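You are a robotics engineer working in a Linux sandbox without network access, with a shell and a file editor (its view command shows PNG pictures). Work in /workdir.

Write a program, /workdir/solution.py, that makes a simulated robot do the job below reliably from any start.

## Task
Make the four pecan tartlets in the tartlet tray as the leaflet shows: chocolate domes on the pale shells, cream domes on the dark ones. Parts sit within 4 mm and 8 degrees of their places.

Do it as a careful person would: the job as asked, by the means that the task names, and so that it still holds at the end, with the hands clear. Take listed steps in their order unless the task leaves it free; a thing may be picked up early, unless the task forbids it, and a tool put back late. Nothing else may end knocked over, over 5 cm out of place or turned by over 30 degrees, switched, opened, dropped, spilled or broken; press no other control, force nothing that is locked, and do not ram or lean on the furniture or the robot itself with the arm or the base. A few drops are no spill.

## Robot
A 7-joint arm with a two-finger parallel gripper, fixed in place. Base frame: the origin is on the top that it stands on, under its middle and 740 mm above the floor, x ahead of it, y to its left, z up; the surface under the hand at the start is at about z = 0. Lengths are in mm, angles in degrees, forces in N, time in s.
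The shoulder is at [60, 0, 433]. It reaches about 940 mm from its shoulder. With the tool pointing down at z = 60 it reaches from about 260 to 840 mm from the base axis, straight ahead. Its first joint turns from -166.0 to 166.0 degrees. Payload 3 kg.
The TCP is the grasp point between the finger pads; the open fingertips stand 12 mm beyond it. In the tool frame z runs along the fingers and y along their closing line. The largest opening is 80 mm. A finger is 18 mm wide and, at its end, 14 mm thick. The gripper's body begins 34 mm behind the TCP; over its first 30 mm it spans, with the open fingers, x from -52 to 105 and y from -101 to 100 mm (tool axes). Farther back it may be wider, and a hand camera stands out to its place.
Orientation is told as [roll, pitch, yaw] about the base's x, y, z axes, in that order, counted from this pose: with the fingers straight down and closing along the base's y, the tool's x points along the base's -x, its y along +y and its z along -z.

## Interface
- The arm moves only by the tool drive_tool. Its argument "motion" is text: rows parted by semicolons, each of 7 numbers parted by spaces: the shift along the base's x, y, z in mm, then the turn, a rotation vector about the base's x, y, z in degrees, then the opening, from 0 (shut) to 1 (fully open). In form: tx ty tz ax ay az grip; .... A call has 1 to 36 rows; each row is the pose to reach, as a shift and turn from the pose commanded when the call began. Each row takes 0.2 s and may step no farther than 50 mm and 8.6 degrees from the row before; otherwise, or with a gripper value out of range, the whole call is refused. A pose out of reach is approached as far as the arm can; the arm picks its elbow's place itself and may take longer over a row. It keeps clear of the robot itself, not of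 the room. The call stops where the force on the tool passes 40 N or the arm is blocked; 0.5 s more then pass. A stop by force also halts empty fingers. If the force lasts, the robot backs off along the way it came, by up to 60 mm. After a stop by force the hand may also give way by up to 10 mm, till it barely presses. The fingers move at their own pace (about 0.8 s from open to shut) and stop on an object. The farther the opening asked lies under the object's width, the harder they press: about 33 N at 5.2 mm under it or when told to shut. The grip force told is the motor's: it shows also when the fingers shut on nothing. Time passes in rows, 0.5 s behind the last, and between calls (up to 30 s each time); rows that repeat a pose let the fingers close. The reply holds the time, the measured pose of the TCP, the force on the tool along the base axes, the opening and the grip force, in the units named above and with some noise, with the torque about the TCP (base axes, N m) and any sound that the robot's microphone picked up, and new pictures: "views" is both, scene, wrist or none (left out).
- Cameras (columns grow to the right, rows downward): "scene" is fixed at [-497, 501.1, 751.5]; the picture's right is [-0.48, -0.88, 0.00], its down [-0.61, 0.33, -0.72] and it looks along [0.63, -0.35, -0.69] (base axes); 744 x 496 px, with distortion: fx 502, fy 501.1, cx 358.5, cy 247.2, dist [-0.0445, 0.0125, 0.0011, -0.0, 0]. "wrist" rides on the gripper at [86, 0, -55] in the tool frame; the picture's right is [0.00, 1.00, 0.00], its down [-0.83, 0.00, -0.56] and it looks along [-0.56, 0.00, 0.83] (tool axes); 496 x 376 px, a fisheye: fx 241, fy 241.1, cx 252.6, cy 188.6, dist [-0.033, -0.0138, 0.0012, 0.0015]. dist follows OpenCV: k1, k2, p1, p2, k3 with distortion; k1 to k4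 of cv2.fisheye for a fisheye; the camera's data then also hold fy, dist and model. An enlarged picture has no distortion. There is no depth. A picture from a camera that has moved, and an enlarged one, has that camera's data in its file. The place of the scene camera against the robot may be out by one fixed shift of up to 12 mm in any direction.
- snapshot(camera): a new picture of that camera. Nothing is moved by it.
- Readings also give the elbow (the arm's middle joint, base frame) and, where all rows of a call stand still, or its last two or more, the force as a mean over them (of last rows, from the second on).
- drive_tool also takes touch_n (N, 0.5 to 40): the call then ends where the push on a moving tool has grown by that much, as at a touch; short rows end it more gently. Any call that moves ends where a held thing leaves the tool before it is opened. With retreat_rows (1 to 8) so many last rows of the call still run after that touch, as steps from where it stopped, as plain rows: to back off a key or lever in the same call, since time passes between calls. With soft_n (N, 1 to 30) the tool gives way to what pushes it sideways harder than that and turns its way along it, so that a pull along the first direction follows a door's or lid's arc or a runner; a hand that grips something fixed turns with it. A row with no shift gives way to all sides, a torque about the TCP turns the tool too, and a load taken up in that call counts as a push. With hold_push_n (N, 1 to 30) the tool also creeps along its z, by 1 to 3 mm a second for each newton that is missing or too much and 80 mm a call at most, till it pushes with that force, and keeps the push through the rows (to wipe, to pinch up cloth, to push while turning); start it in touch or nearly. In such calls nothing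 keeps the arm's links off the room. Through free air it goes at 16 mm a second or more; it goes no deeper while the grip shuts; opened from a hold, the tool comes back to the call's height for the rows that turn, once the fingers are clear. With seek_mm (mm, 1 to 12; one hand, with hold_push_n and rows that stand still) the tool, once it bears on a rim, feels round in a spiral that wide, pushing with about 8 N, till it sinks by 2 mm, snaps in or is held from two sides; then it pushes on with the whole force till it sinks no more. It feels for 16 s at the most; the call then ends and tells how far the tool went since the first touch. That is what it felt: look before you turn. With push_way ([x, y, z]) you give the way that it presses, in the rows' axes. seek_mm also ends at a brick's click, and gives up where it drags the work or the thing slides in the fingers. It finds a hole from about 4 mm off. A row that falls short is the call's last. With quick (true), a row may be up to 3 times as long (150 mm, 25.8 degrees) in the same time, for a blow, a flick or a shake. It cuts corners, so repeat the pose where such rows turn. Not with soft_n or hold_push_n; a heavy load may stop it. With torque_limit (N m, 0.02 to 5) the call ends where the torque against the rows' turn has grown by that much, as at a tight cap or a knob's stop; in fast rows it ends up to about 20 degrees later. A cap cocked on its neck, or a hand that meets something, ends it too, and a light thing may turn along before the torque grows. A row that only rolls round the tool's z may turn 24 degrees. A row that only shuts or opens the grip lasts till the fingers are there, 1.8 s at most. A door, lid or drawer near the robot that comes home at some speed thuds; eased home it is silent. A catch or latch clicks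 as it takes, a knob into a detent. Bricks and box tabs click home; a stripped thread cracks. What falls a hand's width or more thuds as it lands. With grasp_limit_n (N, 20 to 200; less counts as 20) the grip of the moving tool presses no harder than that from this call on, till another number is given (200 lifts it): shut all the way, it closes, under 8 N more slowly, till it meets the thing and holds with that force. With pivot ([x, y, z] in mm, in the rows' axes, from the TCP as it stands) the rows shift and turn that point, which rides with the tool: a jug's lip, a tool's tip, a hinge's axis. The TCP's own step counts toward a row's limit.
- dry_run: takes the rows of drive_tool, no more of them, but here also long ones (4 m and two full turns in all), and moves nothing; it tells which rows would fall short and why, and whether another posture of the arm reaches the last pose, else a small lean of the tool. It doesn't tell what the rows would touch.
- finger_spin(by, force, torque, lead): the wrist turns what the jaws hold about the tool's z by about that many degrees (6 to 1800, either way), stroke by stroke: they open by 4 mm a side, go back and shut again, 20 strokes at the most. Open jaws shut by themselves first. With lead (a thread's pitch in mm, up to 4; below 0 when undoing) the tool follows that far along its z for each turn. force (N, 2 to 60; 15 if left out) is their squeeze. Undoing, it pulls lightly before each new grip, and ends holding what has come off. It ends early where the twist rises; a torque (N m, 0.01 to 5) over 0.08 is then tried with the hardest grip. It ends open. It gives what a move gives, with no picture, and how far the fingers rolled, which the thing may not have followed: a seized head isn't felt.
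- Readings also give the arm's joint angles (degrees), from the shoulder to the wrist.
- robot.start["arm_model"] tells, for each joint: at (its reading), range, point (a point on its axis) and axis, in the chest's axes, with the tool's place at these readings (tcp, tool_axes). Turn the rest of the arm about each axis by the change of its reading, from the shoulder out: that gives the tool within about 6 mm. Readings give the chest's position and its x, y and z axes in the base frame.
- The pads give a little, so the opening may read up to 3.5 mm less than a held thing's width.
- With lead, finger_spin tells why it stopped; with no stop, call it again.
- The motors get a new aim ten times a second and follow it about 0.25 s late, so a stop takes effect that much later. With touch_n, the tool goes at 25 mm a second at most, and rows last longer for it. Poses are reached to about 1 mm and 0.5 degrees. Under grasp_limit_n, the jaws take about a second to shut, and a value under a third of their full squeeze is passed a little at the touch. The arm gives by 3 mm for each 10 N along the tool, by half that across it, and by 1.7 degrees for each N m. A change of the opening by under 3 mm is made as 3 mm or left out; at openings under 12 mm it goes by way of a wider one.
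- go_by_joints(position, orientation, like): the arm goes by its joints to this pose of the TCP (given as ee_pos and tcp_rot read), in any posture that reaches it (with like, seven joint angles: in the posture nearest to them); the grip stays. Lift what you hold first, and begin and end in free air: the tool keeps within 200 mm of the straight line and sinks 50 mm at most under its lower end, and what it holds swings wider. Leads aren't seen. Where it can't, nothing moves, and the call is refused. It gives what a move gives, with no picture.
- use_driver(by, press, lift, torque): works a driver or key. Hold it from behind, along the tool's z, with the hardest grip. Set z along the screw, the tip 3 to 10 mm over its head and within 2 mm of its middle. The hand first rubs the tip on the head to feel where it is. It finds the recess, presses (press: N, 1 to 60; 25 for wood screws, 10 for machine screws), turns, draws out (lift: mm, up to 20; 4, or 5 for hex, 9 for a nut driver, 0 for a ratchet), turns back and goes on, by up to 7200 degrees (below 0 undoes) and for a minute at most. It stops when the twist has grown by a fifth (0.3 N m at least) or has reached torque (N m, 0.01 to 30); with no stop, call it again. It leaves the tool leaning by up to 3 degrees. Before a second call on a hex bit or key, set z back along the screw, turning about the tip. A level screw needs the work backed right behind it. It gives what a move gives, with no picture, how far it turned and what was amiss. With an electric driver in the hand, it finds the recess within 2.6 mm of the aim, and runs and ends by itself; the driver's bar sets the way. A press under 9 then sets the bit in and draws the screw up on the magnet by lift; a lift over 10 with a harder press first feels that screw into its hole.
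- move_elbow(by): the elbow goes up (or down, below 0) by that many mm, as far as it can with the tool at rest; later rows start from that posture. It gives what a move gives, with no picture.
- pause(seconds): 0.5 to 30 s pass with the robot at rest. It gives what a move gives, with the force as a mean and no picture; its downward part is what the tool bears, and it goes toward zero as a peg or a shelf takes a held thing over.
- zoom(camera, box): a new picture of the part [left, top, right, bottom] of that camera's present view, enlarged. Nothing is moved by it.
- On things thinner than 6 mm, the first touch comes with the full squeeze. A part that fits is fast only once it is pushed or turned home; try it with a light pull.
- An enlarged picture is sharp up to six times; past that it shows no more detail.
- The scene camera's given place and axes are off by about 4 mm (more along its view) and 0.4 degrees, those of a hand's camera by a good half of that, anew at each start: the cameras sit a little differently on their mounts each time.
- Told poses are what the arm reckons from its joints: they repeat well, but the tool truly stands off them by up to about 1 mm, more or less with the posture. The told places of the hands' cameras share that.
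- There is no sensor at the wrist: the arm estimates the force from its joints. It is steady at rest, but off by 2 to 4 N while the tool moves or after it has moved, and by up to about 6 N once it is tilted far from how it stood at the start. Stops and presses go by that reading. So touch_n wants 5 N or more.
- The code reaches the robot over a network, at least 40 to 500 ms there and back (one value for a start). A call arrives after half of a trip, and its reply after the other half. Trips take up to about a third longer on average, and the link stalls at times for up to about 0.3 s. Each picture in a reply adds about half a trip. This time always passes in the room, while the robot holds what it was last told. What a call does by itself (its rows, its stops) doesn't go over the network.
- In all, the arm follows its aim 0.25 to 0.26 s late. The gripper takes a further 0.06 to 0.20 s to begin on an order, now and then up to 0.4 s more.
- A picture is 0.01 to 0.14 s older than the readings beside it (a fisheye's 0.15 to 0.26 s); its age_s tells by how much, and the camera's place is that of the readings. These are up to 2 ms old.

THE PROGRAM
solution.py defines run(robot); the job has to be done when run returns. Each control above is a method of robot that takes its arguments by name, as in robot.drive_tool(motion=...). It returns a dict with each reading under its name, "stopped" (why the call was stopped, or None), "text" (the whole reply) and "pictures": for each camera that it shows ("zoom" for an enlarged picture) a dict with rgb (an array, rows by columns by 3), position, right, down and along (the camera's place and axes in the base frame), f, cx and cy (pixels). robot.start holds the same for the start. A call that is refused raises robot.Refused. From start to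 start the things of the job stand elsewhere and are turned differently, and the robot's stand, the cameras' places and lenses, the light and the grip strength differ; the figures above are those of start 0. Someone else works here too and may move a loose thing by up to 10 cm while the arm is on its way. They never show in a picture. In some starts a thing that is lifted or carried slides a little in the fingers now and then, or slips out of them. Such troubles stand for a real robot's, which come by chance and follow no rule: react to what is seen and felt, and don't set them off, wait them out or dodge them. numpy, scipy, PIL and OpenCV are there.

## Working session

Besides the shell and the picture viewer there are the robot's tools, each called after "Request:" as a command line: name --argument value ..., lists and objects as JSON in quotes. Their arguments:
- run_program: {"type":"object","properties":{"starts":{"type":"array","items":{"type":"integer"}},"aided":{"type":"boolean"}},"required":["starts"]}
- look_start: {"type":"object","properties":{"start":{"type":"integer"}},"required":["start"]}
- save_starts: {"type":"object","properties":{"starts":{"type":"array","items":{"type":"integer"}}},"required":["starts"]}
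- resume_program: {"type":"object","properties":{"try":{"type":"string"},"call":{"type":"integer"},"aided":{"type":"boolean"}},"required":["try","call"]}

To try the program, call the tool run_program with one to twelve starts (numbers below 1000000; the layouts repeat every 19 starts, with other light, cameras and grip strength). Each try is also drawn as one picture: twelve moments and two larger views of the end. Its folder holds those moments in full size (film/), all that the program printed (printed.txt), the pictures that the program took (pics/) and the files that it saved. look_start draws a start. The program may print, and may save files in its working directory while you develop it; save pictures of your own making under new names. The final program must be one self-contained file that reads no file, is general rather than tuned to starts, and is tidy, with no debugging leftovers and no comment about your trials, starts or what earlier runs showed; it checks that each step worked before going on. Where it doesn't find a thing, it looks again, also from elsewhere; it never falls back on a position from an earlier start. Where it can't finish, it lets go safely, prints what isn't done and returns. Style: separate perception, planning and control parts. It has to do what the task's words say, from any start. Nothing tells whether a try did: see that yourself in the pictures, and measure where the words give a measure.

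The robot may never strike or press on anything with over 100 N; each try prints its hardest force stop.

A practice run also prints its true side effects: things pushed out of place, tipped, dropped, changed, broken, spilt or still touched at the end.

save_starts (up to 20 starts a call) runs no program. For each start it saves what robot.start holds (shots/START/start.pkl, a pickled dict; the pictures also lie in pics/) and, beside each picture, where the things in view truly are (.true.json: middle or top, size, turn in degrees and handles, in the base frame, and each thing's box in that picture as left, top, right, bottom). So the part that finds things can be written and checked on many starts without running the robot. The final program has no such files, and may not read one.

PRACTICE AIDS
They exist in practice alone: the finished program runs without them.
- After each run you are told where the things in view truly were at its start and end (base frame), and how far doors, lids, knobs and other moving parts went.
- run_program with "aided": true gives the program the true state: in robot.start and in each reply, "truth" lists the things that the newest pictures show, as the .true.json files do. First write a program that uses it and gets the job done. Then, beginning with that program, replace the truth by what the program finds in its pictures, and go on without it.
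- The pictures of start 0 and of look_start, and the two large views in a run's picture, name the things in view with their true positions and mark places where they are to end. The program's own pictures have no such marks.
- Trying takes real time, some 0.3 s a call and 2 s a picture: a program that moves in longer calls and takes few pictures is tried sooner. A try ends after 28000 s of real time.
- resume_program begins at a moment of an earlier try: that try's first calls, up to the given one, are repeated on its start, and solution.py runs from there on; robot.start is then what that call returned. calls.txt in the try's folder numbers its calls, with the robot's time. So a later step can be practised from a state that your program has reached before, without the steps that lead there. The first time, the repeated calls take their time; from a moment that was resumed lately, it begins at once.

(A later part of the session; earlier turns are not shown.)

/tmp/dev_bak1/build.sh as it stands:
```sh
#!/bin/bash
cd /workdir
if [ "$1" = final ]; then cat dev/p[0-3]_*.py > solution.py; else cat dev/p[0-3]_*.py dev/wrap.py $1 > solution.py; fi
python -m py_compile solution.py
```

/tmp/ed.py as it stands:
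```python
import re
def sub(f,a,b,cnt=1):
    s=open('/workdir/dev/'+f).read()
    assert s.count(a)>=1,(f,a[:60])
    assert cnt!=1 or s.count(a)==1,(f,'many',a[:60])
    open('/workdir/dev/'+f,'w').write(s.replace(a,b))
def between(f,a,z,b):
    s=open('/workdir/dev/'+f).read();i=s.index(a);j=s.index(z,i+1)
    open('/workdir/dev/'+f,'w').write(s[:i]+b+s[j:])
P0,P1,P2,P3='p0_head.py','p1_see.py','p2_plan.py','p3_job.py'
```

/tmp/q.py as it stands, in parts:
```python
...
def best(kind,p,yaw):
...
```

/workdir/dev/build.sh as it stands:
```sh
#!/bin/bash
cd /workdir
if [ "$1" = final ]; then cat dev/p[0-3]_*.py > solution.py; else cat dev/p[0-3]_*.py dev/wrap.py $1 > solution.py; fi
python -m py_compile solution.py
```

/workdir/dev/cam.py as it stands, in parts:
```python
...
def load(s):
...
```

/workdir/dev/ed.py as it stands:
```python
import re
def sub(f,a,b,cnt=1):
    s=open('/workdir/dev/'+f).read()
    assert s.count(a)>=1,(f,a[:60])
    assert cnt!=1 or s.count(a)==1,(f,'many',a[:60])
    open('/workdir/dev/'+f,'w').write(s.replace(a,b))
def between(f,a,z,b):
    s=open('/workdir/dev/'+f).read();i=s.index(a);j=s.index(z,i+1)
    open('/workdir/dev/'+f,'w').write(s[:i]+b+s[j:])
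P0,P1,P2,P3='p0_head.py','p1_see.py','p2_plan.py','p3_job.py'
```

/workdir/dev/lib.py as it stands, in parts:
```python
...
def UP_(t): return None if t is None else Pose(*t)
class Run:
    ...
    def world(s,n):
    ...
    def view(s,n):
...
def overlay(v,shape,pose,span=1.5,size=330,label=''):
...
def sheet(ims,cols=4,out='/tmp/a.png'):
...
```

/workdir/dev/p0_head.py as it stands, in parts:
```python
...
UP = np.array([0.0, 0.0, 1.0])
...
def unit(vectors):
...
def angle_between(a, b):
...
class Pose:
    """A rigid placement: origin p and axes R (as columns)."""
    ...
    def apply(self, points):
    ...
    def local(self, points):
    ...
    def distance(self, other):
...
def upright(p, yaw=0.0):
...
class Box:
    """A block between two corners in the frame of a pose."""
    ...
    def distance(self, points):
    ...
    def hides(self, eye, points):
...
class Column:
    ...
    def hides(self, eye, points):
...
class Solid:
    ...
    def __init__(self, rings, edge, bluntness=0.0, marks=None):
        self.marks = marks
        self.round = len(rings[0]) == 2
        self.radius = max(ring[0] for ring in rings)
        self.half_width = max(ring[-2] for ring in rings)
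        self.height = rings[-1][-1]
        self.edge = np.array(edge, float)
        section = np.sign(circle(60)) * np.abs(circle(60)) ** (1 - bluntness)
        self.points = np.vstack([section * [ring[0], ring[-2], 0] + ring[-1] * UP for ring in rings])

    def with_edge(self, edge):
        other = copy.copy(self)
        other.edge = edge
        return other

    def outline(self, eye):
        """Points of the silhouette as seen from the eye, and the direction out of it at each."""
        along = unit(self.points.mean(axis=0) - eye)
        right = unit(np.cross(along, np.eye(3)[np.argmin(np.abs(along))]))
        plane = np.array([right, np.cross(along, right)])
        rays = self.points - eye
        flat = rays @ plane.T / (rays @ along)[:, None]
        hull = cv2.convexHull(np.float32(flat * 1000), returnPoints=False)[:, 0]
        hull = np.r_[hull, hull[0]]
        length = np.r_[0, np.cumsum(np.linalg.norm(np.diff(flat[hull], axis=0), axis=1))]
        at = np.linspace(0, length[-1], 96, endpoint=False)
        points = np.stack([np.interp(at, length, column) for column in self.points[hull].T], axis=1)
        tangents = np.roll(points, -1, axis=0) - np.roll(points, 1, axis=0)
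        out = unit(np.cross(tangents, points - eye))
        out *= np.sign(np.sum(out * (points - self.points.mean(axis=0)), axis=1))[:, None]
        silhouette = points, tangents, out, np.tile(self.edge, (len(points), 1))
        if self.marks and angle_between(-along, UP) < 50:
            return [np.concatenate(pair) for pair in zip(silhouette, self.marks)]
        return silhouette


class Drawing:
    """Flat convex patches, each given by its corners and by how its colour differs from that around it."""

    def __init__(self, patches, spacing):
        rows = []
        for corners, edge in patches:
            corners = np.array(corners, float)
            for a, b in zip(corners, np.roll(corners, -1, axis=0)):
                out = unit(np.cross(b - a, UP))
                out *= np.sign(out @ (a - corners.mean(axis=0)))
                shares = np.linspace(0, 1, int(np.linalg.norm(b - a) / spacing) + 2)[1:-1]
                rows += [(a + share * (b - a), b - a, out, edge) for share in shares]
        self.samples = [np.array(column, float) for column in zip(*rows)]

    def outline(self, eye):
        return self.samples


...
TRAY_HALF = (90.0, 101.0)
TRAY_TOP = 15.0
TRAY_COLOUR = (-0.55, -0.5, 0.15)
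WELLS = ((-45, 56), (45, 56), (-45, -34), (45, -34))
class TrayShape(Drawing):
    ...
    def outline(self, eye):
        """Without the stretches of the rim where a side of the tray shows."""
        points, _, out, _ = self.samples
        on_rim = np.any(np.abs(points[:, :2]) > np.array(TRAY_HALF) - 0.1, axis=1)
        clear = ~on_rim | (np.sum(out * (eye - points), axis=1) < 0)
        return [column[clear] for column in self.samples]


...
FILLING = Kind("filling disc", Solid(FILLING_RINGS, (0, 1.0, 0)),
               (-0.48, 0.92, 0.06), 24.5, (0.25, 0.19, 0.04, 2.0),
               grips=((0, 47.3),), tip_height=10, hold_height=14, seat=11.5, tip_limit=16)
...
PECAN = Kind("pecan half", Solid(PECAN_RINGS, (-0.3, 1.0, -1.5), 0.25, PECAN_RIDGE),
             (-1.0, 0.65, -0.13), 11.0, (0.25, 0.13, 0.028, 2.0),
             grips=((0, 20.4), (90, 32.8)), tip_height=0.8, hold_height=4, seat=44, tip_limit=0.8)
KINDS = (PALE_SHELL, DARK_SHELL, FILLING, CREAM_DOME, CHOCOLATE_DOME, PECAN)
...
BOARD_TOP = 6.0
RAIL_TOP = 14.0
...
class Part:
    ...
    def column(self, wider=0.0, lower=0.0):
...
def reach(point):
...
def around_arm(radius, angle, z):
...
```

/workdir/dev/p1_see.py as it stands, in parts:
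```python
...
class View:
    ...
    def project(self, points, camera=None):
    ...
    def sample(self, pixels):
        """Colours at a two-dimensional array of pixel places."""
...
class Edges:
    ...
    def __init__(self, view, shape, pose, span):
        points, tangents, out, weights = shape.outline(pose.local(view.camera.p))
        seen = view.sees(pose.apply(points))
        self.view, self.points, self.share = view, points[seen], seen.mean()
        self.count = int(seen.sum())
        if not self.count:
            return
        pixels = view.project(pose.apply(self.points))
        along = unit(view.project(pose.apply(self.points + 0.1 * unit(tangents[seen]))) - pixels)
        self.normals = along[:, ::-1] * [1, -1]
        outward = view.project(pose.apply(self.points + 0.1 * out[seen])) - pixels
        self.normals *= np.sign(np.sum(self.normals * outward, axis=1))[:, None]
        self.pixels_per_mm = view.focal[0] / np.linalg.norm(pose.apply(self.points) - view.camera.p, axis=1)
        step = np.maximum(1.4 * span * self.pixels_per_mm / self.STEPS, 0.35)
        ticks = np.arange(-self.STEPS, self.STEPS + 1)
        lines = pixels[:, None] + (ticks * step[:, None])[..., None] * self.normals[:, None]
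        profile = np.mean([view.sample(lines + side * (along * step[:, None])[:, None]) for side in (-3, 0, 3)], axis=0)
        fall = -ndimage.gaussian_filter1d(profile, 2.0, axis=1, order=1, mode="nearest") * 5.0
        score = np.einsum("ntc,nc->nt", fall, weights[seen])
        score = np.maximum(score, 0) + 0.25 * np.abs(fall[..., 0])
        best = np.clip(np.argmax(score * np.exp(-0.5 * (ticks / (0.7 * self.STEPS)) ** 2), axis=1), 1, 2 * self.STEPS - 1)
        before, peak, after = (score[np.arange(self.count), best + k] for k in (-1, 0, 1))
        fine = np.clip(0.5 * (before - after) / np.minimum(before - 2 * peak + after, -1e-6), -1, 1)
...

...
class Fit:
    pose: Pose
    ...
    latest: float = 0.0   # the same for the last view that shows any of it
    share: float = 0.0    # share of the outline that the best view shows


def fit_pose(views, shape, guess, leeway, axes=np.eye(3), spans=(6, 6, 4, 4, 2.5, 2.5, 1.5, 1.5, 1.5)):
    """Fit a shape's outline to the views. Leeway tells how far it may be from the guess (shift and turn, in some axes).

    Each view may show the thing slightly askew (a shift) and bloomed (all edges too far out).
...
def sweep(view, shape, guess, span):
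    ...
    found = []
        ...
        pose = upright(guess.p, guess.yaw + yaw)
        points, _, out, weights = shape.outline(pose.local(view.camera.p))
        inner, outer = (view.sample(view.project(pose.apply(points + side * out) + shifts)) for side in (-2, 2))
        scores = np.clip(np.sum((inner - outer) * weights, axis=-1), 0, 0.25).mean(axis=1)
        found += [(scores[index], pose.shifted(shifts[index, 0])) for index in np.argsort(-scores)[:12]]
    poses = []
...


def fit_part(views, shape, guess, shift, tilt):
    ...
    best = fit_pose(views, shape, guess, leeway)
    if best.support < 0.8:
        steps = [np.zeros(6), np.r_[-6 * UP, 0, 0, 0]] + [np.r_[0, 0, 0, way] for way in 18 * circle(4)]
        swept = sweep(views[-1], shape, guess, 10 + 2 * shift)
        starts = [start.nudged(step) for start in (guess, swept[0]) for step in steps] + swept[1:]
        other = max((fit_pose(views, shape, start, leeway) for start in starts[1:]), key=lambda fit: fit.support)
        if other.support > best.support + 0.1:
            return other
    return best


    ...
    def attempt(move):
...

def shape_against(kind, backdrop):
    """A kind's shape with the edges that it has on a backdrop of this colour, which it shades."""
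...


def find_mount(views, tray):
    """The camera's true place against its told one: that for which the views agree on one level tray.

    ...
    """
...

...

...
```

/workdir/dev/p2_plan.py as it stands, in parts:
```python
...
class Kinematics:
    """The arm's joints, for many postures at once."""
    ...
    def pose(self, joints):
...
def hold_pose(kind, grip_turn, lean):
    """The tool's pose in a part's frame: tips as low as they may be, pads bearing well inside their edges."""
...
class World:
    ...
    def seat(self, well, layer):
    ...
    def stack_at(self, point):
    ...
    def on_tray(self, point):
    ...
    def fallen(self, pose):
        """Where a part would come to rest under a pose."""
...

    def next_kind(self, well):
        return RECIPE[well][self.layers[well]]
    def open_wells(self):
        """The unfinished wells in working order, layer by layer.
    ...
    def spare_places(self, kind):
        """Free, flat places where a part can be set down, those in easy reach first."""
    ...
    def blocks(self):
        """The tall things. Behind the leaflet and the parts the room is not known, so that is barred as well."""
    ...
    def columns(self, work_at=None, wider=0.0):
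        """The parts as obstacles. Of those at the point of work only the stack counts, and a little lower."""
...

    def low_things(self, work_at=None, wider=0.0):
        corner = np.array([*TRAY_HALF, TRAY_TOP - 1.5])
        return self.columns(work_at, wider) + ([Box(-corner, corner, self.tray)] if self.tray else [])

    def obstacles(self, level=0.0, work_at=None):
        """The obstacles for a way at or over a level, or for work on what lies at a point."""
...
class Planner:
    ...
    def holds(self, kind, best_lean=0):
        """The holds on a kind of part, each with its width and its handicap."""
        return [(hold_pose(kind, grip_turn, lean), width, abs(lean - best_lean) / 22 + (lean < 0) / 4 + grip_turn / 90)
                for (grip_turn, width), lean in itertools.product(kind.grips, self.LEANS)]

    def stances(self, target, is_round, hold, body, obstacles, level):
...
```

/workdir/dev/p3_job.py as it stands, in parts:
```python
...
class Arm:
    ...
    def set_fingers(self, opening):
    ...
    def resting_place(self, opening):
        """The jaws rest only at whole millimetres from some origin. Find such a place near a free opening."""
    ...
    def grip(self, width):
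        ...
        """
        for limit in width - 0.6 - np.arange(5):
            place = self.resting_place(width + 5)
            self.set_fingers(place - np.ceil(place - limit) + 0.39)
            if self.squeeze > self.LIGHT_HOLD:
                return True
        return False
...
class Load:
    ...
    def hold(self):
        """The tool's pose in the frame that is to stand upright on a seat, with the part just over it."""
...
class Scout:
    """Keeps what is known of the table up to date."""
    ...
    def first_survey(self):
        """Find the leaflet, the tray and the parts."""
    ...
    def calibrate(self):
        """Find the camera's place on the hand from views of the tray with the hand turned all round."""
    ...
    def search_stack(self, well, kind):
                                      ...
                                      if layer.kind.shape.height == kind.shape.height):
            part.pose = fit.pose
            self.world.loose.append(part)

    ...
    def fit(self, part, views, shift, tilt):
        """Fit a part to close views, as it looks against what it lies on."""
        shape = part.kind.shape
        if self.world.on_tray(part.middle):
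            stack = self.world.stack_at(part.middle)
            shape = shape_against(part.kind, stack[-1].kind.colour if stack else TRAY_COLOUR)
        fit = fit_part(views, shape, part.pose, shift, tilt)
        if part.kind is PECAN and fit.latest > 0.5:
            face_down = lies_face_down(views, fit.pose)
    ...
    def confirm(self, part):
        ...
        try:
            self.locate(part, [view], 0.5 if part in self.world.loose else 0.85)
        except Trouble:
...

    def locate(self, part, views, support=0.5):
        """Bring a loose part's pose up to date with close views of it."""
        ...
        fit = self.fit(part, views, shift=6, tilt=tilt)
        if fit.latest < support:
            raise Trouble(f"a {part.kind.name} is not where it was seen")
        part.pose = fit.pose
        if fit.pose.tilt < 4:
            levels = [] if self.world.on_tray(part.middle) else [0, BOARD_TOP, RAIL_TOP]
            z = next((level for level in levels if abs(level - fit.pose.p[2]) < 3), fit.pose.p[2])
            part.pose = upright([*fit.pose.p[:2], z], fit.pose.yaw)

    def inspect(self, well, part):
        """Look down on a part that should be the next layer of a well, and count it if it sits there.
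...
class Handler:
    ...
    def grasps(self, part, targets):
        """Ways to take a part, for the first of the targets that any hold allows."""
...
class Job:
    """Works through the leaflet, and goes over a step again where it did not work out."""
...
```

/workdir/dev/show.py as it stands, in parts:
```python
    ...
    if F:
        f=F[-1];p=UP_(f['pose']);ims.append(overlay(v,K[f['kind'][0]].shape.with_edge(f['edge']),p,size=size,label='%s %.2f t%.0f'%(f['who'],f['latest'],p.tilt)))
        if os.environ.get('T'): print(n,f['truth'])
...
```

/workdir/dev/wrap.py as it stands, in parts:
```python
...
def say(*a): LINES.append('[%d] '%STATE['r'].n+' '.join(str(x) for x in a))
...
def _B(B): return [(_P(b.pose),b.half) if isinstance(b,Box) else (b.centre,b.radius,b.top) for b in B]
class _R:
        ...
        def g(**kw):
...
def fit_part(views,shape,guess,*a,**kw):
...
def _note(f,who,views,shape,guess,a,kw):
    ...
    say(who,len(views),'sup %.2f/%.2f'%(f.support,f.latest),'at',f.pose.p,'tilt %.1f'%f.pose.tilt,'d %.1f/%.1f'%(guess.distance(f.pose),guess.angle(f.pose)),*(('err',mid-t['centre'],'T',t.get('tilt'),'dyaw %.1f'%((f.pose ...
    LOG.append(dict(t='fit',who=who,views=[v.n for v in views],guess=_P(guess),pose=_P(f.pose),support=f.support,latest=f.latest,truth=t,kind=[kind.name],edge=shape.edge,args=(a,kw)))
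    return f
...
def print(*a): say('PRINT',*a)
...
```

View /tmp/a.png

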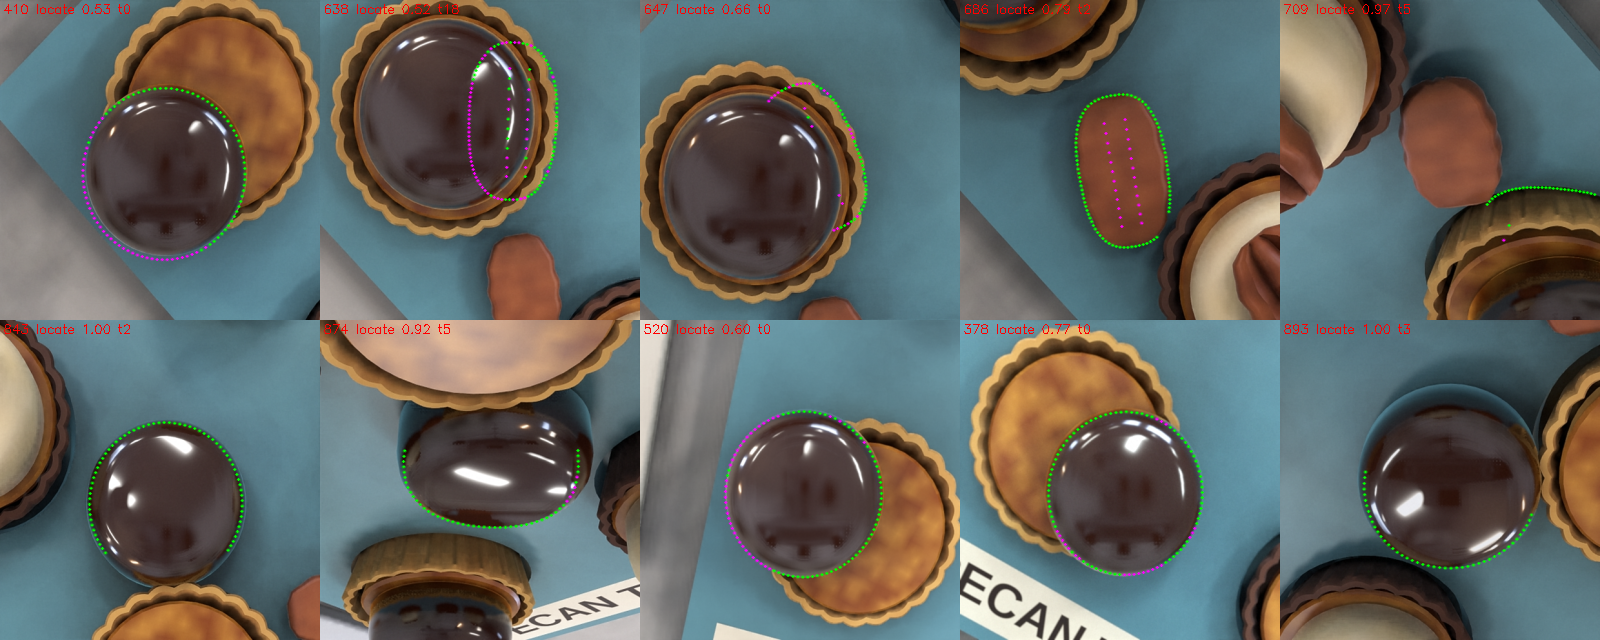

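```bash
cd /workdir/dev; cp -r /workdir/dev/p[0-3]_*.py old/ 2>/dev/null; mkdir -p /workdir/bak/a && cp p[0-3]_*.py wrap.py lib.py /workdir/bak/a/; python - <<'E'
from ed import *
between(P0,'    def with_edge(self, edge):','class Drawing:','''    def against(self, backdrops):
        """The same solid with other edges where blocks show behind it: (block, edge), the farthest first."""
        other = copy.copy(self)
        other.backdrops = backdrops
        return other

    def edges(self, eye, points):
        """The edge to expect at points just outside the silhouette."""
        edges, behind = np.broadcast_to(self.edge, points.shape), points + 80 * unit(points - eye)
        for block, edge in self.backdrops:
            edges = np.where(block.hides(eye, behind)[..., None], edge, edges)
        return edges

    def silhouette(self, eye):
        """Points round the solid as seen from an eye in its frame, and the directions along and out at each."""
        along = unit(self.points.mean(axis=0) - eye)
        right = unit(np.cross(along, np.eye(3)[np.argmin(np.abs(along))]))
        plane = np.array([right, np.cross(along, right)])
        rays = self.points - eye
        flat = rays @ plane.T / (rays @ along)[:, None]
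        hull = cv2.convexHull(np.float32(flat * 1000), returnPoints=False)[:, 0]
        hull = np.r_[hull, hull[0]]
        length = np.r_[0, np.cumsum(np.linalg.norm(np.diff(flat[hull], axis=0), axis=1))]
        at = np.linspace(0, length[-1], 96, endpoint=False)
        points = np.stack([np.interp(at, length, column) for column in self.points[hull].T], axis=1)
        tangents = np.roll(points, -1, axis=0) - np.roll(points, 1, axis=0)
        out = unit(np.cross(tangents, points - eye))
        return points, tangents, out * np.sign(np.sum(out * (points - self.points.mean(axis=0)), axis=1))[:, None]

    def outline(self, pose, eye):
        """The silhouette and the marks that show, with the edge to expect at each point."""
        points, tangents, out = self.silhouette(pose.local(eye))
        outline = points, tangents, out, self.edges(eye, pose.apply(points + 0.5 * out))
        if self.marks and angle_between(pose.local(eye) - self.height / 2 * UP, UP) < 50:
            return [np.concatenate(pair) for pair in zip(outline, self.marks)]
        return outline


''')
sub(P0,'''        self.marks = marks
''','''        self.marks, self.backdrops = marks, []
''')
sub(P0,'''    def outline(self, eye):
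        return self.samples''','''    def outline(self, pose, eye):
        return self.samples''')
sub(P0,'''    def outline(self, eye):
        """Without''','''    def outline(self, pose, eye):
        """Without''')
sub(P0,'np.sum(out * (eye - points), axis=1) < 0','np.sum(out * (pose.local(eye) - points), axis=1) < 0')
sub(P1,'''        points, tangents, out, weights = shape.outline(pose.local(view.camera.p))
        seen =''','''        points, tangents, out, weights = shape.outline(pose, view.camera.p)
        seen =''')
sub(P1,'''        points, _, out, weights = shape.outline(pose.local(view.camera.p))
        inner, outer = (view.sample(view.project(pose.apply(points + side * out) + shifts)) for side in (-2, 2))
        scores = np.clip(np.sum((inner - outer) * weights, axis=-1), 0, 0.25).mean(axis=1)
''','''        points, _, out = shape.silhouette(pose.local(view.camera.p))
        inner, outer = (pose.apply(points + side * out) + shifts for side in (-2, 2))
        steps = view.sample(view.project(inner)) - view.sample(view.project(outer))
        scores = np.clip(np.sum(steps * shape.edges(view.camera.p, outer), axis=-1), 0, 0.25).mean(axis=1)
''')
between(P1,'def shape_against(','def find_mount','''def shape_against(kind, backdrops):
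    """A kind's shape with the edges that it has before blocks of some colours, which it shades."""
    return kind.shape.against([(block, unit((np.subtract(kind.colour, colour) + [0.5, 0, 0]) * [0.5, 1, 2]))
                               for block, colour in backdrops])


''')
sub(P2,'''    def low_things(self, work_at=None, wider=0.0):
        corner = np.array([*TRAY_HALF, TRAY_TOP - 1.5])
        return self.columns(work_at, wider) + ([Box(-corner, corner, self.tray)] if self.tray else [])
''','''    def tray_block(self):
        corner = np.array([*TRAY_HALF, TRAY_TOP - 1.5])
        return Box(-corner, corner, self.tray)

    def low_things(self, work_at=None, wider=0.0):
        return self.columns(work_at, wider) + ([self.tray_block()] if self.tray else [])

    def backdrops(self, point):
        """The blocks that may show behind a part at a point, with their colours, from the bottom up."""
        stack = self.stack_at(point)
        tops = [layer for layer in stack if layer is stack[-1] or layer.kind is FILLING]
        return [(self.tray_block(), TRAY_COLOUR)] + [
            (layer.column(wider=3.5 * (layer.kind is FILLING)), layer.kind.colour) for layer in tops]
''')
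sub(P3,'''        shape = part.kind.shape
        if self.world.on_tray(part.middle):
            stack = self.world.stack_at(part.middle)
            shape = shape_against(part.kind, stack[-1].kind.colour if stack else TRAY_COLOUR)
        fit = fit_part(views, shape, part.pose, shift, tilt)
''','''        fit = fit_part(views, shape_against(part.kind, self.world.backdrops(part.middle)), part.pose, shift, tilt)
''')
sub('wrap.py',"edge=shape.edge,","edge=shape.edge,backs=[(_B([b])[0],e) for b,e in shape.backdrops],")
s=open('lib.py').read()
s+='''
def shape_of(R,f):
    k={k.name:k for k in KINDS}[f['kind'][0]]
    if f['who']=='watch_load': return k.shape
    return shape_against(k,R.world(f['views'][-1]).backdrops(UP_(f['guess']).apply(k.shape.height/2*UP)))
'''
open('lib.py','w').write(s)
sub('show.py',"K[f['kind'][0]].shape.with_edge(f['edge'])","shape_of(R,f)")
E
cat > t_back.py <<'E'
from lib import *
K={k.name:k for k in KINDS};rows=[]
for d in sorted(sum((glob.glob('/workdir/runs/'+a+'*') for a in sys.argv[1:]),[])):
    R=Run(d)
    for f in R.fits:
        if f['who']=='watch_load': continue
        k=K[f['kind'][0]];g=UP_(f['guess']);W=R.world(f['views'][-1])
        if not W.on_tray(g.p) and W.tray_block().distance(g.p)>60: continue
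        V=[R.view(n) for n in f['views']]
        if f['who']=='inspect':
            for v in V: v.play/=5
        a,kw=f['args'];n=fit_part(V,shape_of(R,f),g,*a,**kw);p=UP_(f['pose']);t=f['truth']
        e=[np.linalg.norm((q.apply(k.shape.height/2*UP)-t['centre'])[:2]) if t else np.nan for q in (p,n.pose)]
        rows.append((d[-11:],f['views'][-1],len(V),k.name,f['who'],f['latest'],n.latest,n.share,*e,p.tilt,n.pose.tilt,p.distance(n.pose)))
for k in KINDS:
    for who in('inspect','locate'):
        x=np.array([r[5:] for r in rows if r[3]==k.name and r[4]==who])
        if len(x): print(k.name,who,len(x),'median',np.nanmedian(x,0).round(2).tolist(),'\n      mean',np.nanmean(x,0).round(2).tolist())
for r in rows:
    if abs(r[5]-r[6])>0.12 or r[-1]>2 or r[6]<0.7: print('%s %d/%d %s %s sup %.2f>%.2f share %.2f err %.1f>%.1f tilt %.0f>%.0f d %.1f'%r)
E
time python t_back.py 031 032
```

```text
pale shell inspect 20 median [0.97, 0.97, 1.0, 1.14, 1.14, 1.03, 1.03, 0.0] 
      mean [0.97, 0.97, 1.0, 1.03, 1.03, 1.21, 1.21, 0.0]
pale shell locate 3 median [1.0, 1.0, 1.0, 1.06, 1.06, 0.5, 0.5, 0.0] 
      mean [1.0, 1.0, 1.0, 0.98, 0.98, 0.53, 0.53, 0.0]
dark shell inspect 20 median [0.96, 0.96, 1.0, 0.88, 0.88, 0.73, 0.73, 0.0] 
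      mean [0.97, 0.97, 1.0, 0.92, 0.92, 0.79, 0.79, 0.0]
dark shell locate 4 median [0.91, 0.91, 1.0, 1.59, 1.59, 12.38, 12.38, 0.0] 
      mean [0.92, 0.92, 1.0, 1.62, 1.62, 10.49, 10.49, 0.0]
filling disc inspect 40 median [1.0, 1.0, 1.0, 0.98, 0.98, 0.59, 0.59, 0.0] 
      mean [1.0, 1.0, 1.0, 0.91, 0.91, 0.64, 0.64, 0.0]
filling disc locate 8 median [1.0, 1.0, 1.0, 1.11, 1.08, 9.43, 9.26, 0.01] 
      mean [0.99, 0.99, 1.0, 1.14, 1.13, 10.5, 10.43, 0.05]
cream dome inspect 21 median [1.0, 1.0, 1.0, 1.11, 1.11, 0.37, 0.37, 0.0] 
      mean [0.99, 0.99, 1.0, 1.04, 1.04, 0.42, 0.42, 0.0]
cream dome locate 12 median [1.0, 1.0, 1.0, 0.98, 0.98, 0.5, 0.48, 0.0] 
      mean [0.96, 0.98, 1.0, 0.88, 0.88, 0.81, 0.78, 0.02]
chocolate dome inspect 25 median [1.0, 1.0, 1.0, 1.26, 1.23, 1.5, 1.5, 0.0] 
      mean [0.99, 0.99, 1.0, 1.19, 1.17, 1.82, 1.73, 0.05]
chocolate dome locate 33 median [0.85, 0.88, 1.0, 1.17, 1.28, 2.65, 2.05, 0.0] 
      mean [0.85, 0.88, 0.9, 1.88, 1.94, 4.58, 3.79, 0.47]
pecan half inspect 96 median [1.0, 1.0, 1.0, 1.09, 1.09, 1.14, 1.26, 0.0] 
      mean [0.96, 0.97, 1.0, 1.08, 1.08, 1.86, 1.96, 0.8]
pecan half locate 41 median [0.97, 0.98, 1.0, 1.14, 1.14, 1.5, 1.5, 0.02] 
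      mean [0.88, 0.89, 0.88, 1.04, 1.07, 2.66, 2.66, 2.33]
031_start14 619/1 pecan half inspect sup 0.36>0.97 share 1.00 err nan>nan tilt 1>2 d 7.7
031_start14 623/2 pecan half inspect sup 0.34>0.99 share 1.00 err nan>nan tilt 0>10 d 8.6
031_start16 420/3 chocolate dome locate sup 0.81>0.77 share 1.00 err 0.8>1.4 tilt 17>3 d 2.8
032_start10 378/1 chocolate dome locate sup 0.77>0.96 share 1.00 err 0.5>0.6 tilt 0>1 d 0.5
032_start10 381/2 chocolate dome locate sup 0.68>0.61 share 1.00 err 0.4>0.4 tilt 1>1 d 0.2
032_start10 383/3 chocolate dome locate sup 0.64>0.55 share 1.00 err 0.5>0.4 tilt 2>2 d 0.3
032_start10 684/1 pecan half inspect sup 0.41>0.43 share 1.00 err nan>nan tilt 1>17 d 0.8
032_start10 688/2 pecan half inspect sup 0.42>0.40 share 1.00 err nan>nan tilt 2>2 d 0.5
032_start13 410/1 chocolate dome locate sup 0.53>0.97 share 1.00 err 1.2>1.2 tilt 0>0 d 4.1
032_start13 413/2 chocolate dome locate sup 0.70>0.88 share 1.00 err 1.0>0.8 tilt 1>1 d 0.2
032_start13 416/3 chocolate dome locate sup 0.72>0.86 share 1.00 err 0.9>0.8 tilt 1>1 d 0.4
032_start13 418/4 chocolate dome locate sup 0.72>0.88 share 1.00 err 0.8>0.8 tilt 1>1 d 0.4
032_start13 638/1 pecan half locate sup 0.52>0.48 share 1.00 err nan>nan tilt 18>0 d 2.2
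032_start13 642/2 pecan half locate sup 0.93>0.73 share 0.55 err nan>nan tilt 0>19 d 9.6
032_start13 647/1 pecan half locate sup 0.66>0.95 share 0.35 err nan>nan tilt 0>18 d 7.3
032_start13 650/2 pecan half locate sup 0.61>0.73 share 0.38 err nan>nan tilt 0>0 d 11.2
032_start13 652/3 pecan half locate sup 0.77>0.73 share 0.12 err nan>nan tilt 18>0 d 17.8
032_start13 675/1 pecan half inspect sup 0.46>0.41 share 1.00 err nan>nan tilt 18>18 d 28.2
032_start13 679/2 pecan half inspect sup 0.48>0.50 share 1.00 err nan>nan tilt 18>1 d 30.5
032_start13 709/1 pecan half locate sup 0.97>0.79 share 0.97 err nan>nan tilt 5>2 d 32.0
032_start13 713/1 pecan half locate sup 0.81>0.88 share 0.36 err nan>nan tilt 5>5 d 3.0
032_start13 717/1 pecan half locate sup 0.86>0.83 share 0.43 err nan>nan tilt 5>4 d 8.1
032_start13 721/1 pecan half locate sup 0.00>0.00 share 0.00 err nan>nan tilt 5>5 d 0.0
032_start13 813/2 chocolate dome locate sup 0.84>0.73 share 1.00 err 1.8>1.3 tilt 16>1 d 2.0
032_start13 818/4 chocolate dome locate sup 0.98>0.83 share 1.00 err 1.8>1.7 tilt 13>14 d 0.6
/032_start4 520/1 chocolate dome locate sup 0.60>0.96 share 1.00 err 1.5>1.7 tilt 0>1 d 0.9
/032_start4 647/1 pecan half locate sup 0.94>0.99 share 1.00 err 0.7>1.0 tilt 0>0 d 2.7
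real	0m37.419s
user	0m37.864s
sys	0m0.362s
```

```bash
cd /workdir/dev; cat > t_re.py <<'E'
"""refit and overlay: t_re.py run n n ..."""
from lib import *
K={k.name:k for k in KINDS};ims=[];size=int(os.environ.get('S',320))
for a in sys.argv[1:]:
    if 'start' in a: R=Run(a);continue
    f=[f for f in R.fits if f['views'][-1]==int(a)][-1];V=[R.view(n) for n in f['views']];x,kw=f['args'];s=shape_of(R,f)
    n=fit_part(V,s,UP_(f['guess']),*x,**kw);ims.append(overlay(V[-1],s,n.pose,size=size,label='%.2f t%.0f'%(n.latest,n.pose.tilt)))
sheet(ims,min(len(ims),1600//size))
E
S=320 python t_re.py 032_start10 381 383 032_start13 813 818 031_start16 420
```

```text
(no output)
```

View /tmp/a.png

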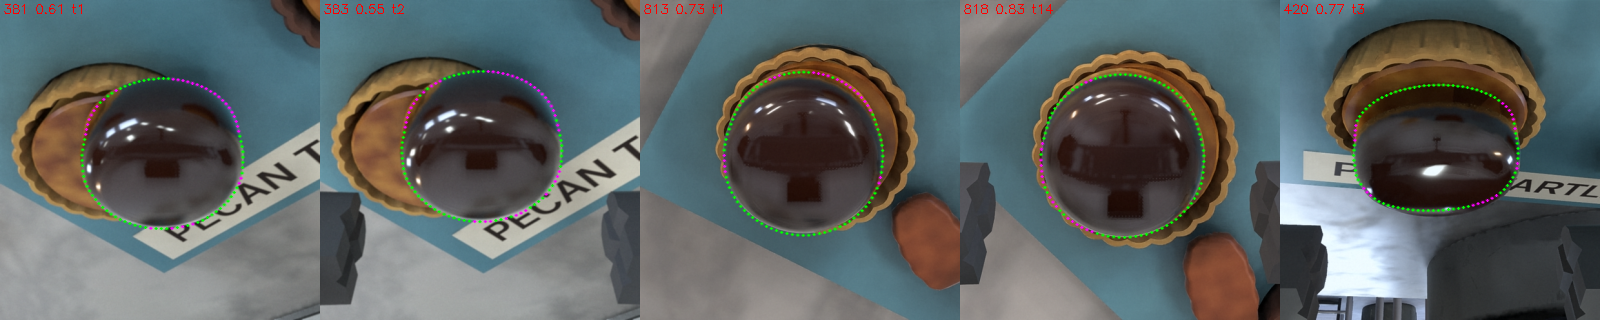

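```bash
cd /workdir/dev; python - <<'E'
from ed import *
sub(P3,'''            self.locate(part, [view], 0.5 if part in self.world.loose else 0.85)''','''            self.locate(part, [view], 0.68 if part in self.world.loose else 0.85)''')
sub(P3,'''    def locate(self, part, views, support=0.5):''','''    def locate(self, part, views, support=0.4):''')
sub(P3,'''        if fit.latest < support:
''','''        if fit.latest < support or fit.share < 0.45:
''')
sub(P3,'''            levels = [] if self.world.on_tray(part.middle) else [0, BOARD_TOP, RAIL_TOP]
''','''            levels = [self.world.fallen(fit.pose).p[2]] if self.world.on_tray(part.middle) else [0, BOARD_TOP, RAIL_TOP]
''')
sub(P1,'''key=lambda fit: fit.support)
        if other.support > best.support + 0.1:
            return other
    return best''','''key=lambda fit: fit.merit)
        if other.merit > best.merit + 0.1:
            return other
    return best''')
sub(P1,'''    share: float = 0.0    # share of the outline that the best view shows
''','''    share: float = 0.0    # share of the outline that the best view shows

    @property
    def merit(self):
        return self.support * min(self.share + 0.3, 1)
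''')
sub(P1,'''    if best.support < 0.8:
        steps''','''    if best.merit < 0.8:
        steps''')
sub(P3,'''        for limit in width - 0.6 - np.arange(5):
            place = self.resting_place(width + 5)
''','''        for limit in width - 0.6 - np.arange(5):
            place = self.resting_place(width + 5)
            if self.squeeze > self.LIGHT_HOLD:
                break
''')
sub(P2,'''        return [(hold_pose(kind, grip_turn, lean), width, abs(lean - best_lean) / 22 + (lean < 0) / 4 + grip_turn / 90)
                for (grip_turn, width), lean in itertools.product(kind.grips, self.LEANS)]
''','''        holds = [(hold_pose(kind, grip_turn, lean), width, abs(lean - best_lean) / 22 + (lean < 0) / 4 + grip_turn / 90)
                 for (grip_turn, width), lean in itertools.product(kind.grips, self.LEANS)]
        return holds + [(hold_pose(kind, grip_turn, 0) @ Pose((aside, 0, 0)), width, 4 + grip_turn / 90)
                        for (grip_turn, width), aside in itertools.product(kind.grips, (-6, 6))]
''')
sub(P2,'''        """The holds on a kind of part, each with its width and its handicap."""''','''        """The holds on a kind of part, each with its width and its handicap; those off its middle are for tight spots."""''')
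E
grep -n "def resting_place" -A12 p3_job.py; python t_back.py 032_start13 | tail -22
cat > t_grasp.py <<'E'
from lib import *
R=Run(sys.argv[1]);st=pickle.load(open(sorted(glob.glob('/workdir/shots/*/start.pkl'))[0],'rb'));P=Planner(Kinematics(st));K={k.name:k for k in KINDS}
for n in map(int,sys.argv[2:]):
    f=[f for f in R.fits if f['views'][-1]==n][-1];W=R.world(n);k=K[f['kind'][0]];t=f['truth']
    part=Part(k,upright(np.array(t['centre'])-k.shape.height/2*UP,t['yaw']));W.loose=[p for p in W.loose if p.pose.distance(part.pose)>25]+[part]
    well=[w for w in W.open_wells() if W.next_kind(w) is k][0];seat=W.seat(well,W.layers[well]);t0=time.time()
    g=P.grasps(R.V[n]['joints'],part,W.obstacles(work_at=part.middle),seat,W.obstacles(work_at=seat.p))
    print(n,k.name,W.tray.local(part.middle),len(g),g and (g[0].hold.p,g[0].cost),'%.1fs'%(time.time()-t0))
E
python t_grasp.py 032_start13 843 686
```

```text
77:    def resting_place(self, opening):
78-        """The jaws rest only at whole millimetres from some origin. Find such a place near a free opening."""
79-        self.set_fingers(opening)
80-        place = self.width
81-        for hop, step in ((4, 0.16), (0, 0.08), (4, 0.04)):
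82-            self.set_fingers(place + hop + 0.5)
83-            place += step if self.width < self.opening else -step
84-        return place
85-
86-    def grip(self, width):
87-        """Close by millimetres till the part is felt, for all the parts break or dent in a firm grip.
88-
89-        Jaws that stall short of their order may squeeze with all their force, so each order lies as far
pecan half inspect 11 median [1.0, 1.0, 1.0, 1.14, 1.14, 2.2, 2.02, 0.0] 
      mean [0.9, 0.9, 1.0, 1.1, 1.1, 4.69, 3.2, 5.34]
pecan half locate 19 median [0.8, 0.79, 0.97, 0.81, 0.81, 1.83, 1.71, 0.04] 
      mean [0.77, 0.74, 0.78, 0.88, 0.88, 3.78, 2.77, 4.48]
032_start13 410/1 chocolate dome locate sup 0.53>0.97 share 1.00 err 1.2>1.2 tilt 0>0 d 4.1
032_start13 413/2 chocolate dome locate sup 0.70>0.88 share 1.00 err 1.0>0.8 tilt 1>1 d 0.2
032_start13 416/3 chocolate dome locate sup 0.72>0.86 share 1.00 err 0.9>0.8 tilt 1>1 d 0.4
032_start13 418/4 chocolate dome locate sup 0.72>0.88 share 1.00 err 0.8>0.8 tilt 1>1 d 0.4
032_start13 638/1 pecan half locate sup 0.52>0.48 share 1.00 err nan>nan tilt 18>0 d 2.2
032_start13 642/2 pecan half locate sup 0.93>0.73 share 0.55 err nan>nan tilt 0>19 d 9.6
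032_start13 647/1 pecan half locate sup 0.66>0.76 share 0.53 err nan>nan tilt 0>0 d 3.2
032_start13 650/2 pecan half locate sup 0.61>0.50 share 0.57 err nan>nan tilt 0>0 d 2.5
032_start13 652/3 pecan half locate sup 0.77>0.55 share 0.56 err nan>nan tilt 18>0 d 24.4
032_start13 675/1 pecan half inspect sup 0.46>0.41 share 1.00 err nan>nan tilt 18>18 d 28.2
032_start13 679/2 pecan half inspect sup 0.48>0.50 share 1.00 err nan>nan tilt 18>1 d 30.5
032_start13 709/1 pecan half locate sup 0.97>0.79 share 0.97 err nan>nan tilt 5>2 d 32.0
032_start13 713/1 pecan half locate sup 0.81>0.88 share 0.36 err nan>nan tilt 5>5 d 3.0
032_start13 717/1 pecan half locate sup 0.86>0.83 share 0.43 err nan>nan tilt 5>4 d 8.1
032_start13 721/1 pecan half locate sup 0.00>0.00 share 0.00 err nan>nan tilt 5>5 d 0.0
032_start13 813/2 chocolate dome locate sup 0.84>0.73 share 1.00 err 1.8>1.3 tilt 16>1 d 2.0
032_start13 818/4 chocolate dome locate sup 0.98>0.83 share 1.00 err 1.8>1.7 tilt 13>14 d 0.6
032_start13 851/1 chocolate dome locate sup 0.91>0.99 share 0.72 err 1.2>1.2 tilt 3>14 d 2.4
843 chocolate dome [18.8 16.9 24. ] 53 (array([ 0.3,  1.2, 17.1]), np.float64(3.8394713087511603)) 0.8s
686 pecan half [-2.5 68.4 20. ] 0 [] 0.4s
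```

```bash
cd /workdir/dev; python - <<'E'
from ed import *
sub(P3,'''        if fit.latest < support or fit.share < 0.45:
''','''        if min(fit.latest, fit.merit) < support:
''')
between(P3,'''        part.pose = fit.pose
        if fit.pose.tilt < 4:''','    def inspect(','''        part.pose = self.world.settled(fit.pose)

''')
sub(P2,'''    def next_kind(self, well):''','''    def settled(self, pose):
        """A pose that was seen to be about level, set square on what lies under it."""
        z = pose.p[2]
        if self.on_tray(pose.p):
            z = max(z, self.fallen(pose).p[2])
        else:
            z = next((level for level in (0, BOARD_TOP, RAIL_TOP) if abs(level - z) < 3), z)
        return upright([*pose.p[:2], z], pose.yaw) if pose.tilt < 4 else pose

    def next_kind(self, well):''')
sub(P3,'''    def resting_place(self, opening):
        """The jaws rest only at whole millimetres from some origin. Find such a place near a free opening."""
        self.set_fingers(opening)
        place = self.width''','''    def resting_place(self):
        """The jaws rest only at whole millimetres from some origin. Find such a place near the present opening."""
        place = self.width''')
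sub(P3,'''            place = self.resting_place(width + 5)
            if self.squeeze > self.LIGHT_HOLD:
                break
''','''            self.set_fingers(width + 5)
            if self.squeeze > self.TOUCH:
                break
            place = self.resting_place()
''')
E
cat > x_tip.py <<'E'

# practice only: tip pecans over and back
def _work(self):
    S,H,W=self.scout,self.handler,self.world
    S.first_survey();S.calibrate()
    free=[around_arm(r,a,0) for r in (420,480,540) for a in range(-100,101,8)]
    clear=lambda p:min([t.distance(p+10*UP) for t in W.blocks()+W.low_things()+W.rail])
    for p in sorted(free,key=lambda p:-min(clear(p),150)+np.linalg.norm(p-[q for q in W.loose if q.kind is PECAN][0].middle)/10):
        if clear(p)>90 and all(v.distance(Pose(p))>100 for v in W.vacated) and len(W.vacated)<3: W.vacated.append(Pose(p))
    say('PRINT vacated',[v.p for v in W.vacated])
    fit0=Scout.fit
    for i in range(5):
        P=[q for q in W.loose if q.kind is PECAN];part=min(P,key=lambda q:(not q.face_down,min(q.pose.distance(v) for v in W.vacated) if i%2 else -q.pose.p[2]+reach(q.pose.p)/500))
        def forced(s,q,*a,**kw):
            f=fit0(s,q,*a,**kw)
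            if len(a[0])==1: say('PRINT seen face_down',q.face_down,'T',(lambda T:[(t.get('tilt'),np.round(t['centre'])) for t in T or [] if t['name']=='pecan half' and np.linalg.norm(t['centre']-q.middle)<30])(STATE['r'].truth))
            q.face_down=True;return f
        Scout.fit=forced
        ok=self.attempt(H.pick,part,[W.seat(WELLS[0],3),*W.spare_places(PECAN)]);Scout.fit=fit0
        if ok: ok=self.attempt(H.set_aside)
        if not ok: self.attempt(self.recover,part)
        say('PRINT after',ok,[(t.get('tilt'),np.round(t['centre'])) for t in STATE['r'].truth or [] if t['name']=='pecan half'])
    self.attempt(self.leave)
Job.work=_work
E
cd ..; dev/build.sh dev/x_tip.py
```

```text
(no output)
```

Request:
run_program --starts '[0,4]' --aided true

```text
start 0: the program ran to its end; ended at 302 s after 189 calls; force stops 0; side effects: none; picture: runs/033_start0/film.png
truly, at the start (base frame, mm): tartlet tray middle [256.0, 146.0, 8.0], turned -51.0 degrees; plain tartlet shell middle [-115.0, 433.0, 16.0], turned 69.0 degrees; pecan filling disc middle [60.0, 332.0, 14.0], turned 178.0 degrees; chocolate dome middle [381.0, -283.0, 9.0], turned -136.0 degrees; pecan half middle [319.0, -69.0, 19.0], turned -39.0 degrees; cocoa tartlet shell middle [153.0, 541.0, 10.0], turned 39.0 degrees; pecan filling disc middle [-6.0, 405.0, 14.0], turned 42.0 degrees; bourbon cream dome middle [496.0, 90.0, 9.0], turned -2.0 degrees; pecan half middle [374.0, -120.0, 19.0], turned -47.0 degrees; cocoa tartlet shell middle [227.0, 342.0, 10.0], turned 117.0 degrees; pecan filling disc middle [-169.0, 260.0, 8.0], turned 96.0 degrees; bourbon cream dome middle [608.0, -165.0, 15.0], turned 64.0 degrees; pecan half middle [429.0, -171.0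, 19.0], turned -39.0 degrees; plain tartlet shell middle [89.0, 479.0, 10.0], turned 74.0 degrees; pecan filling disc middle [11.0, 256.0, 14.0], turned 111.0 degrees; chocolate dome middle [449.0, -37.0, 15.0], turned -144.0 degrees
truly, at the end (base frame, mm): tartlet tray middle [256.0, 146.0, 8.0], turned -51.0 degrees; plain tartlet shell middle [-115.0, 433.0, 16.0], turned 69.0 degrees; pecan filling disc middle [60.0, 332.0, 14.0], turned 178.0 degrees; chocolate dome middle [381.0, -283.0, 9.0], turned -136.0 degrees; pecan half middle [329.0, -468.0, 5.0], turned -59.0 degrees; cocoa tartlet shell middle [153.0, 541.0, 10.0], turned 39.0 degrees; pecan filling disc middle [-6.0, 405.0, 14.0], turned 42.0 degrees; bourbon cream dome middle [496.0, 90.0, 9.0], turned -2.0 degrees; pecan half middle [374.0, -120.0, 19.0], turned -47.0 degrees; cocoa tartlet shell middle [227.0, 342.0, 10.0], turned 117.0 degrees; pecan filling disc middle [-169.0, 260.0, 8.0], turned 96.0 degrees; bourbon cream dome middle [608.0, -165.0, 15.0], turned 64.0 degrees; pecan half middle [429.0, -171.0, 19.0], turned -39.0 degrees; plain tartlet shell middle [89.0, 479.0, 10.0], turned 74.0 degrees; pecan filling disc middle [11.0, 256.0, 14.0], turned 111.0 degrees; chocolate dome middle [449.0, -37.0, 15.0], turned -144.0 degrees
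TRUE - - - - | - - - - | - - - - | - - - -
calls 189 real 137 cpu 18 layers [0, 0, 0, 0] troubles 11

start 4: the program ran to its end; ended at 329 s after 226 calls; force stops 0; side effects: tl pecan0 on the floor; tl pecan1 on the floor; tl pecan3 on the floor; picture: runs/033_start4/film.png
truly, at the start (base frame, mm): tartlet tray middle [367.0, -36.0, 8.0], turned 45.0 degrees; plain tartlet shell middle [734.0, 104.0, 10.0], turned 41.0 degrees; pecan filling disc middle [330.0, 282.0, 8.0], turned -178.0 degrees; chocolate dome middle [208.0, -413.0, 9.0], turned 143.0 degrees; pecan half middle [192.0, -107.0, 19.0], turned -132.0 degrees; cocoa tartlet shell middle [589.0, 16.0, 10.0], turned -117.0 degrees; pecan filling disc middle [642.0, 344.0, 14.0], turned -96.0 degrees; bourbon cream dome middle [169.0, -333.0, 14.0], turned 130.0 degrees; pecan half middle [139.0, -159.0, 19.0], turned -140.0 degrees; cocoa tartlet shell middle [237.0, 91.0, 10.0], turned 142.0 degrees; pecan filling disc middle [456.0, 277.0, 8.0], turned -46.0 degrees; bourbon cream dome middle [10.0, -393.0, 9.0], turned 157.0 degrees; pecan half middle [85.0, -211.0, 19.0], turned -132.0 degrees; plain tartlet shell middle [733.0, 281.0, 14.0], turned 137.0 degrees; pecan filling disc middle [595.0, 243.0, 14.0], turned -12.0 degrees; chocolate dome middle [242.0, -270.0, 13.0], turned 33.0 degrees
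truly, at the end (base frame, mm): tartlet tray middle [367.0, -36.0, 8.0], turned 45.0 degrees; plain tartlet shell middle [734.0, 104.0, 10.0], turned 41.0 degrees; pecan filling disc middle [330.0, 282.0, 8.0], turned -178.0 degrees; chocolate dome middle [208.0, -413.0, 9.0], turned 143.0 degrees; pecan half middle [-9.0, 414.0, -735.0], turned -77.0 degrees; cocoa tartlet shell middle [589.0, 16.0, 10.0], turned -117.0 degrees; pecan filling disc middle [642.0, 344.0, 14.0], turned -96.0 degrees; bourbon cream dome middle [169.0, -333.0, 14.0], turned 129.0 degrees; cocoa tartlet shell middle [237.0, 91.0, 10.0], turned 142.0 degrees; pecan filling disc middle [456.0, 277.0, 8.0], turned -46.0 degrees; bourbon cream dome middle [10.0, -393.0, 9.0], turned 157.0 degrees; pecan half middle [86.0, -211.0, 19.0], turned -132.0 degrees; plain tartlet shell middle [733.0, 281.0, 14.0], turned 137.0 degrees; pecan filling disc middle [595.0, 243.0, 14.0], turned -12.0 degrees; chocolate dome middle [242.0, -270.0, 13.0], turned 33.0 degrees; pecan half middle [-14.0, 555.0, -735.0], turned -72.0 degrees
TRUE - - - - | - - - - | - - - - | - - - -
calls 226 real 163 cpu 26 layers [0, 0, 0, 0] troubles 13
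```

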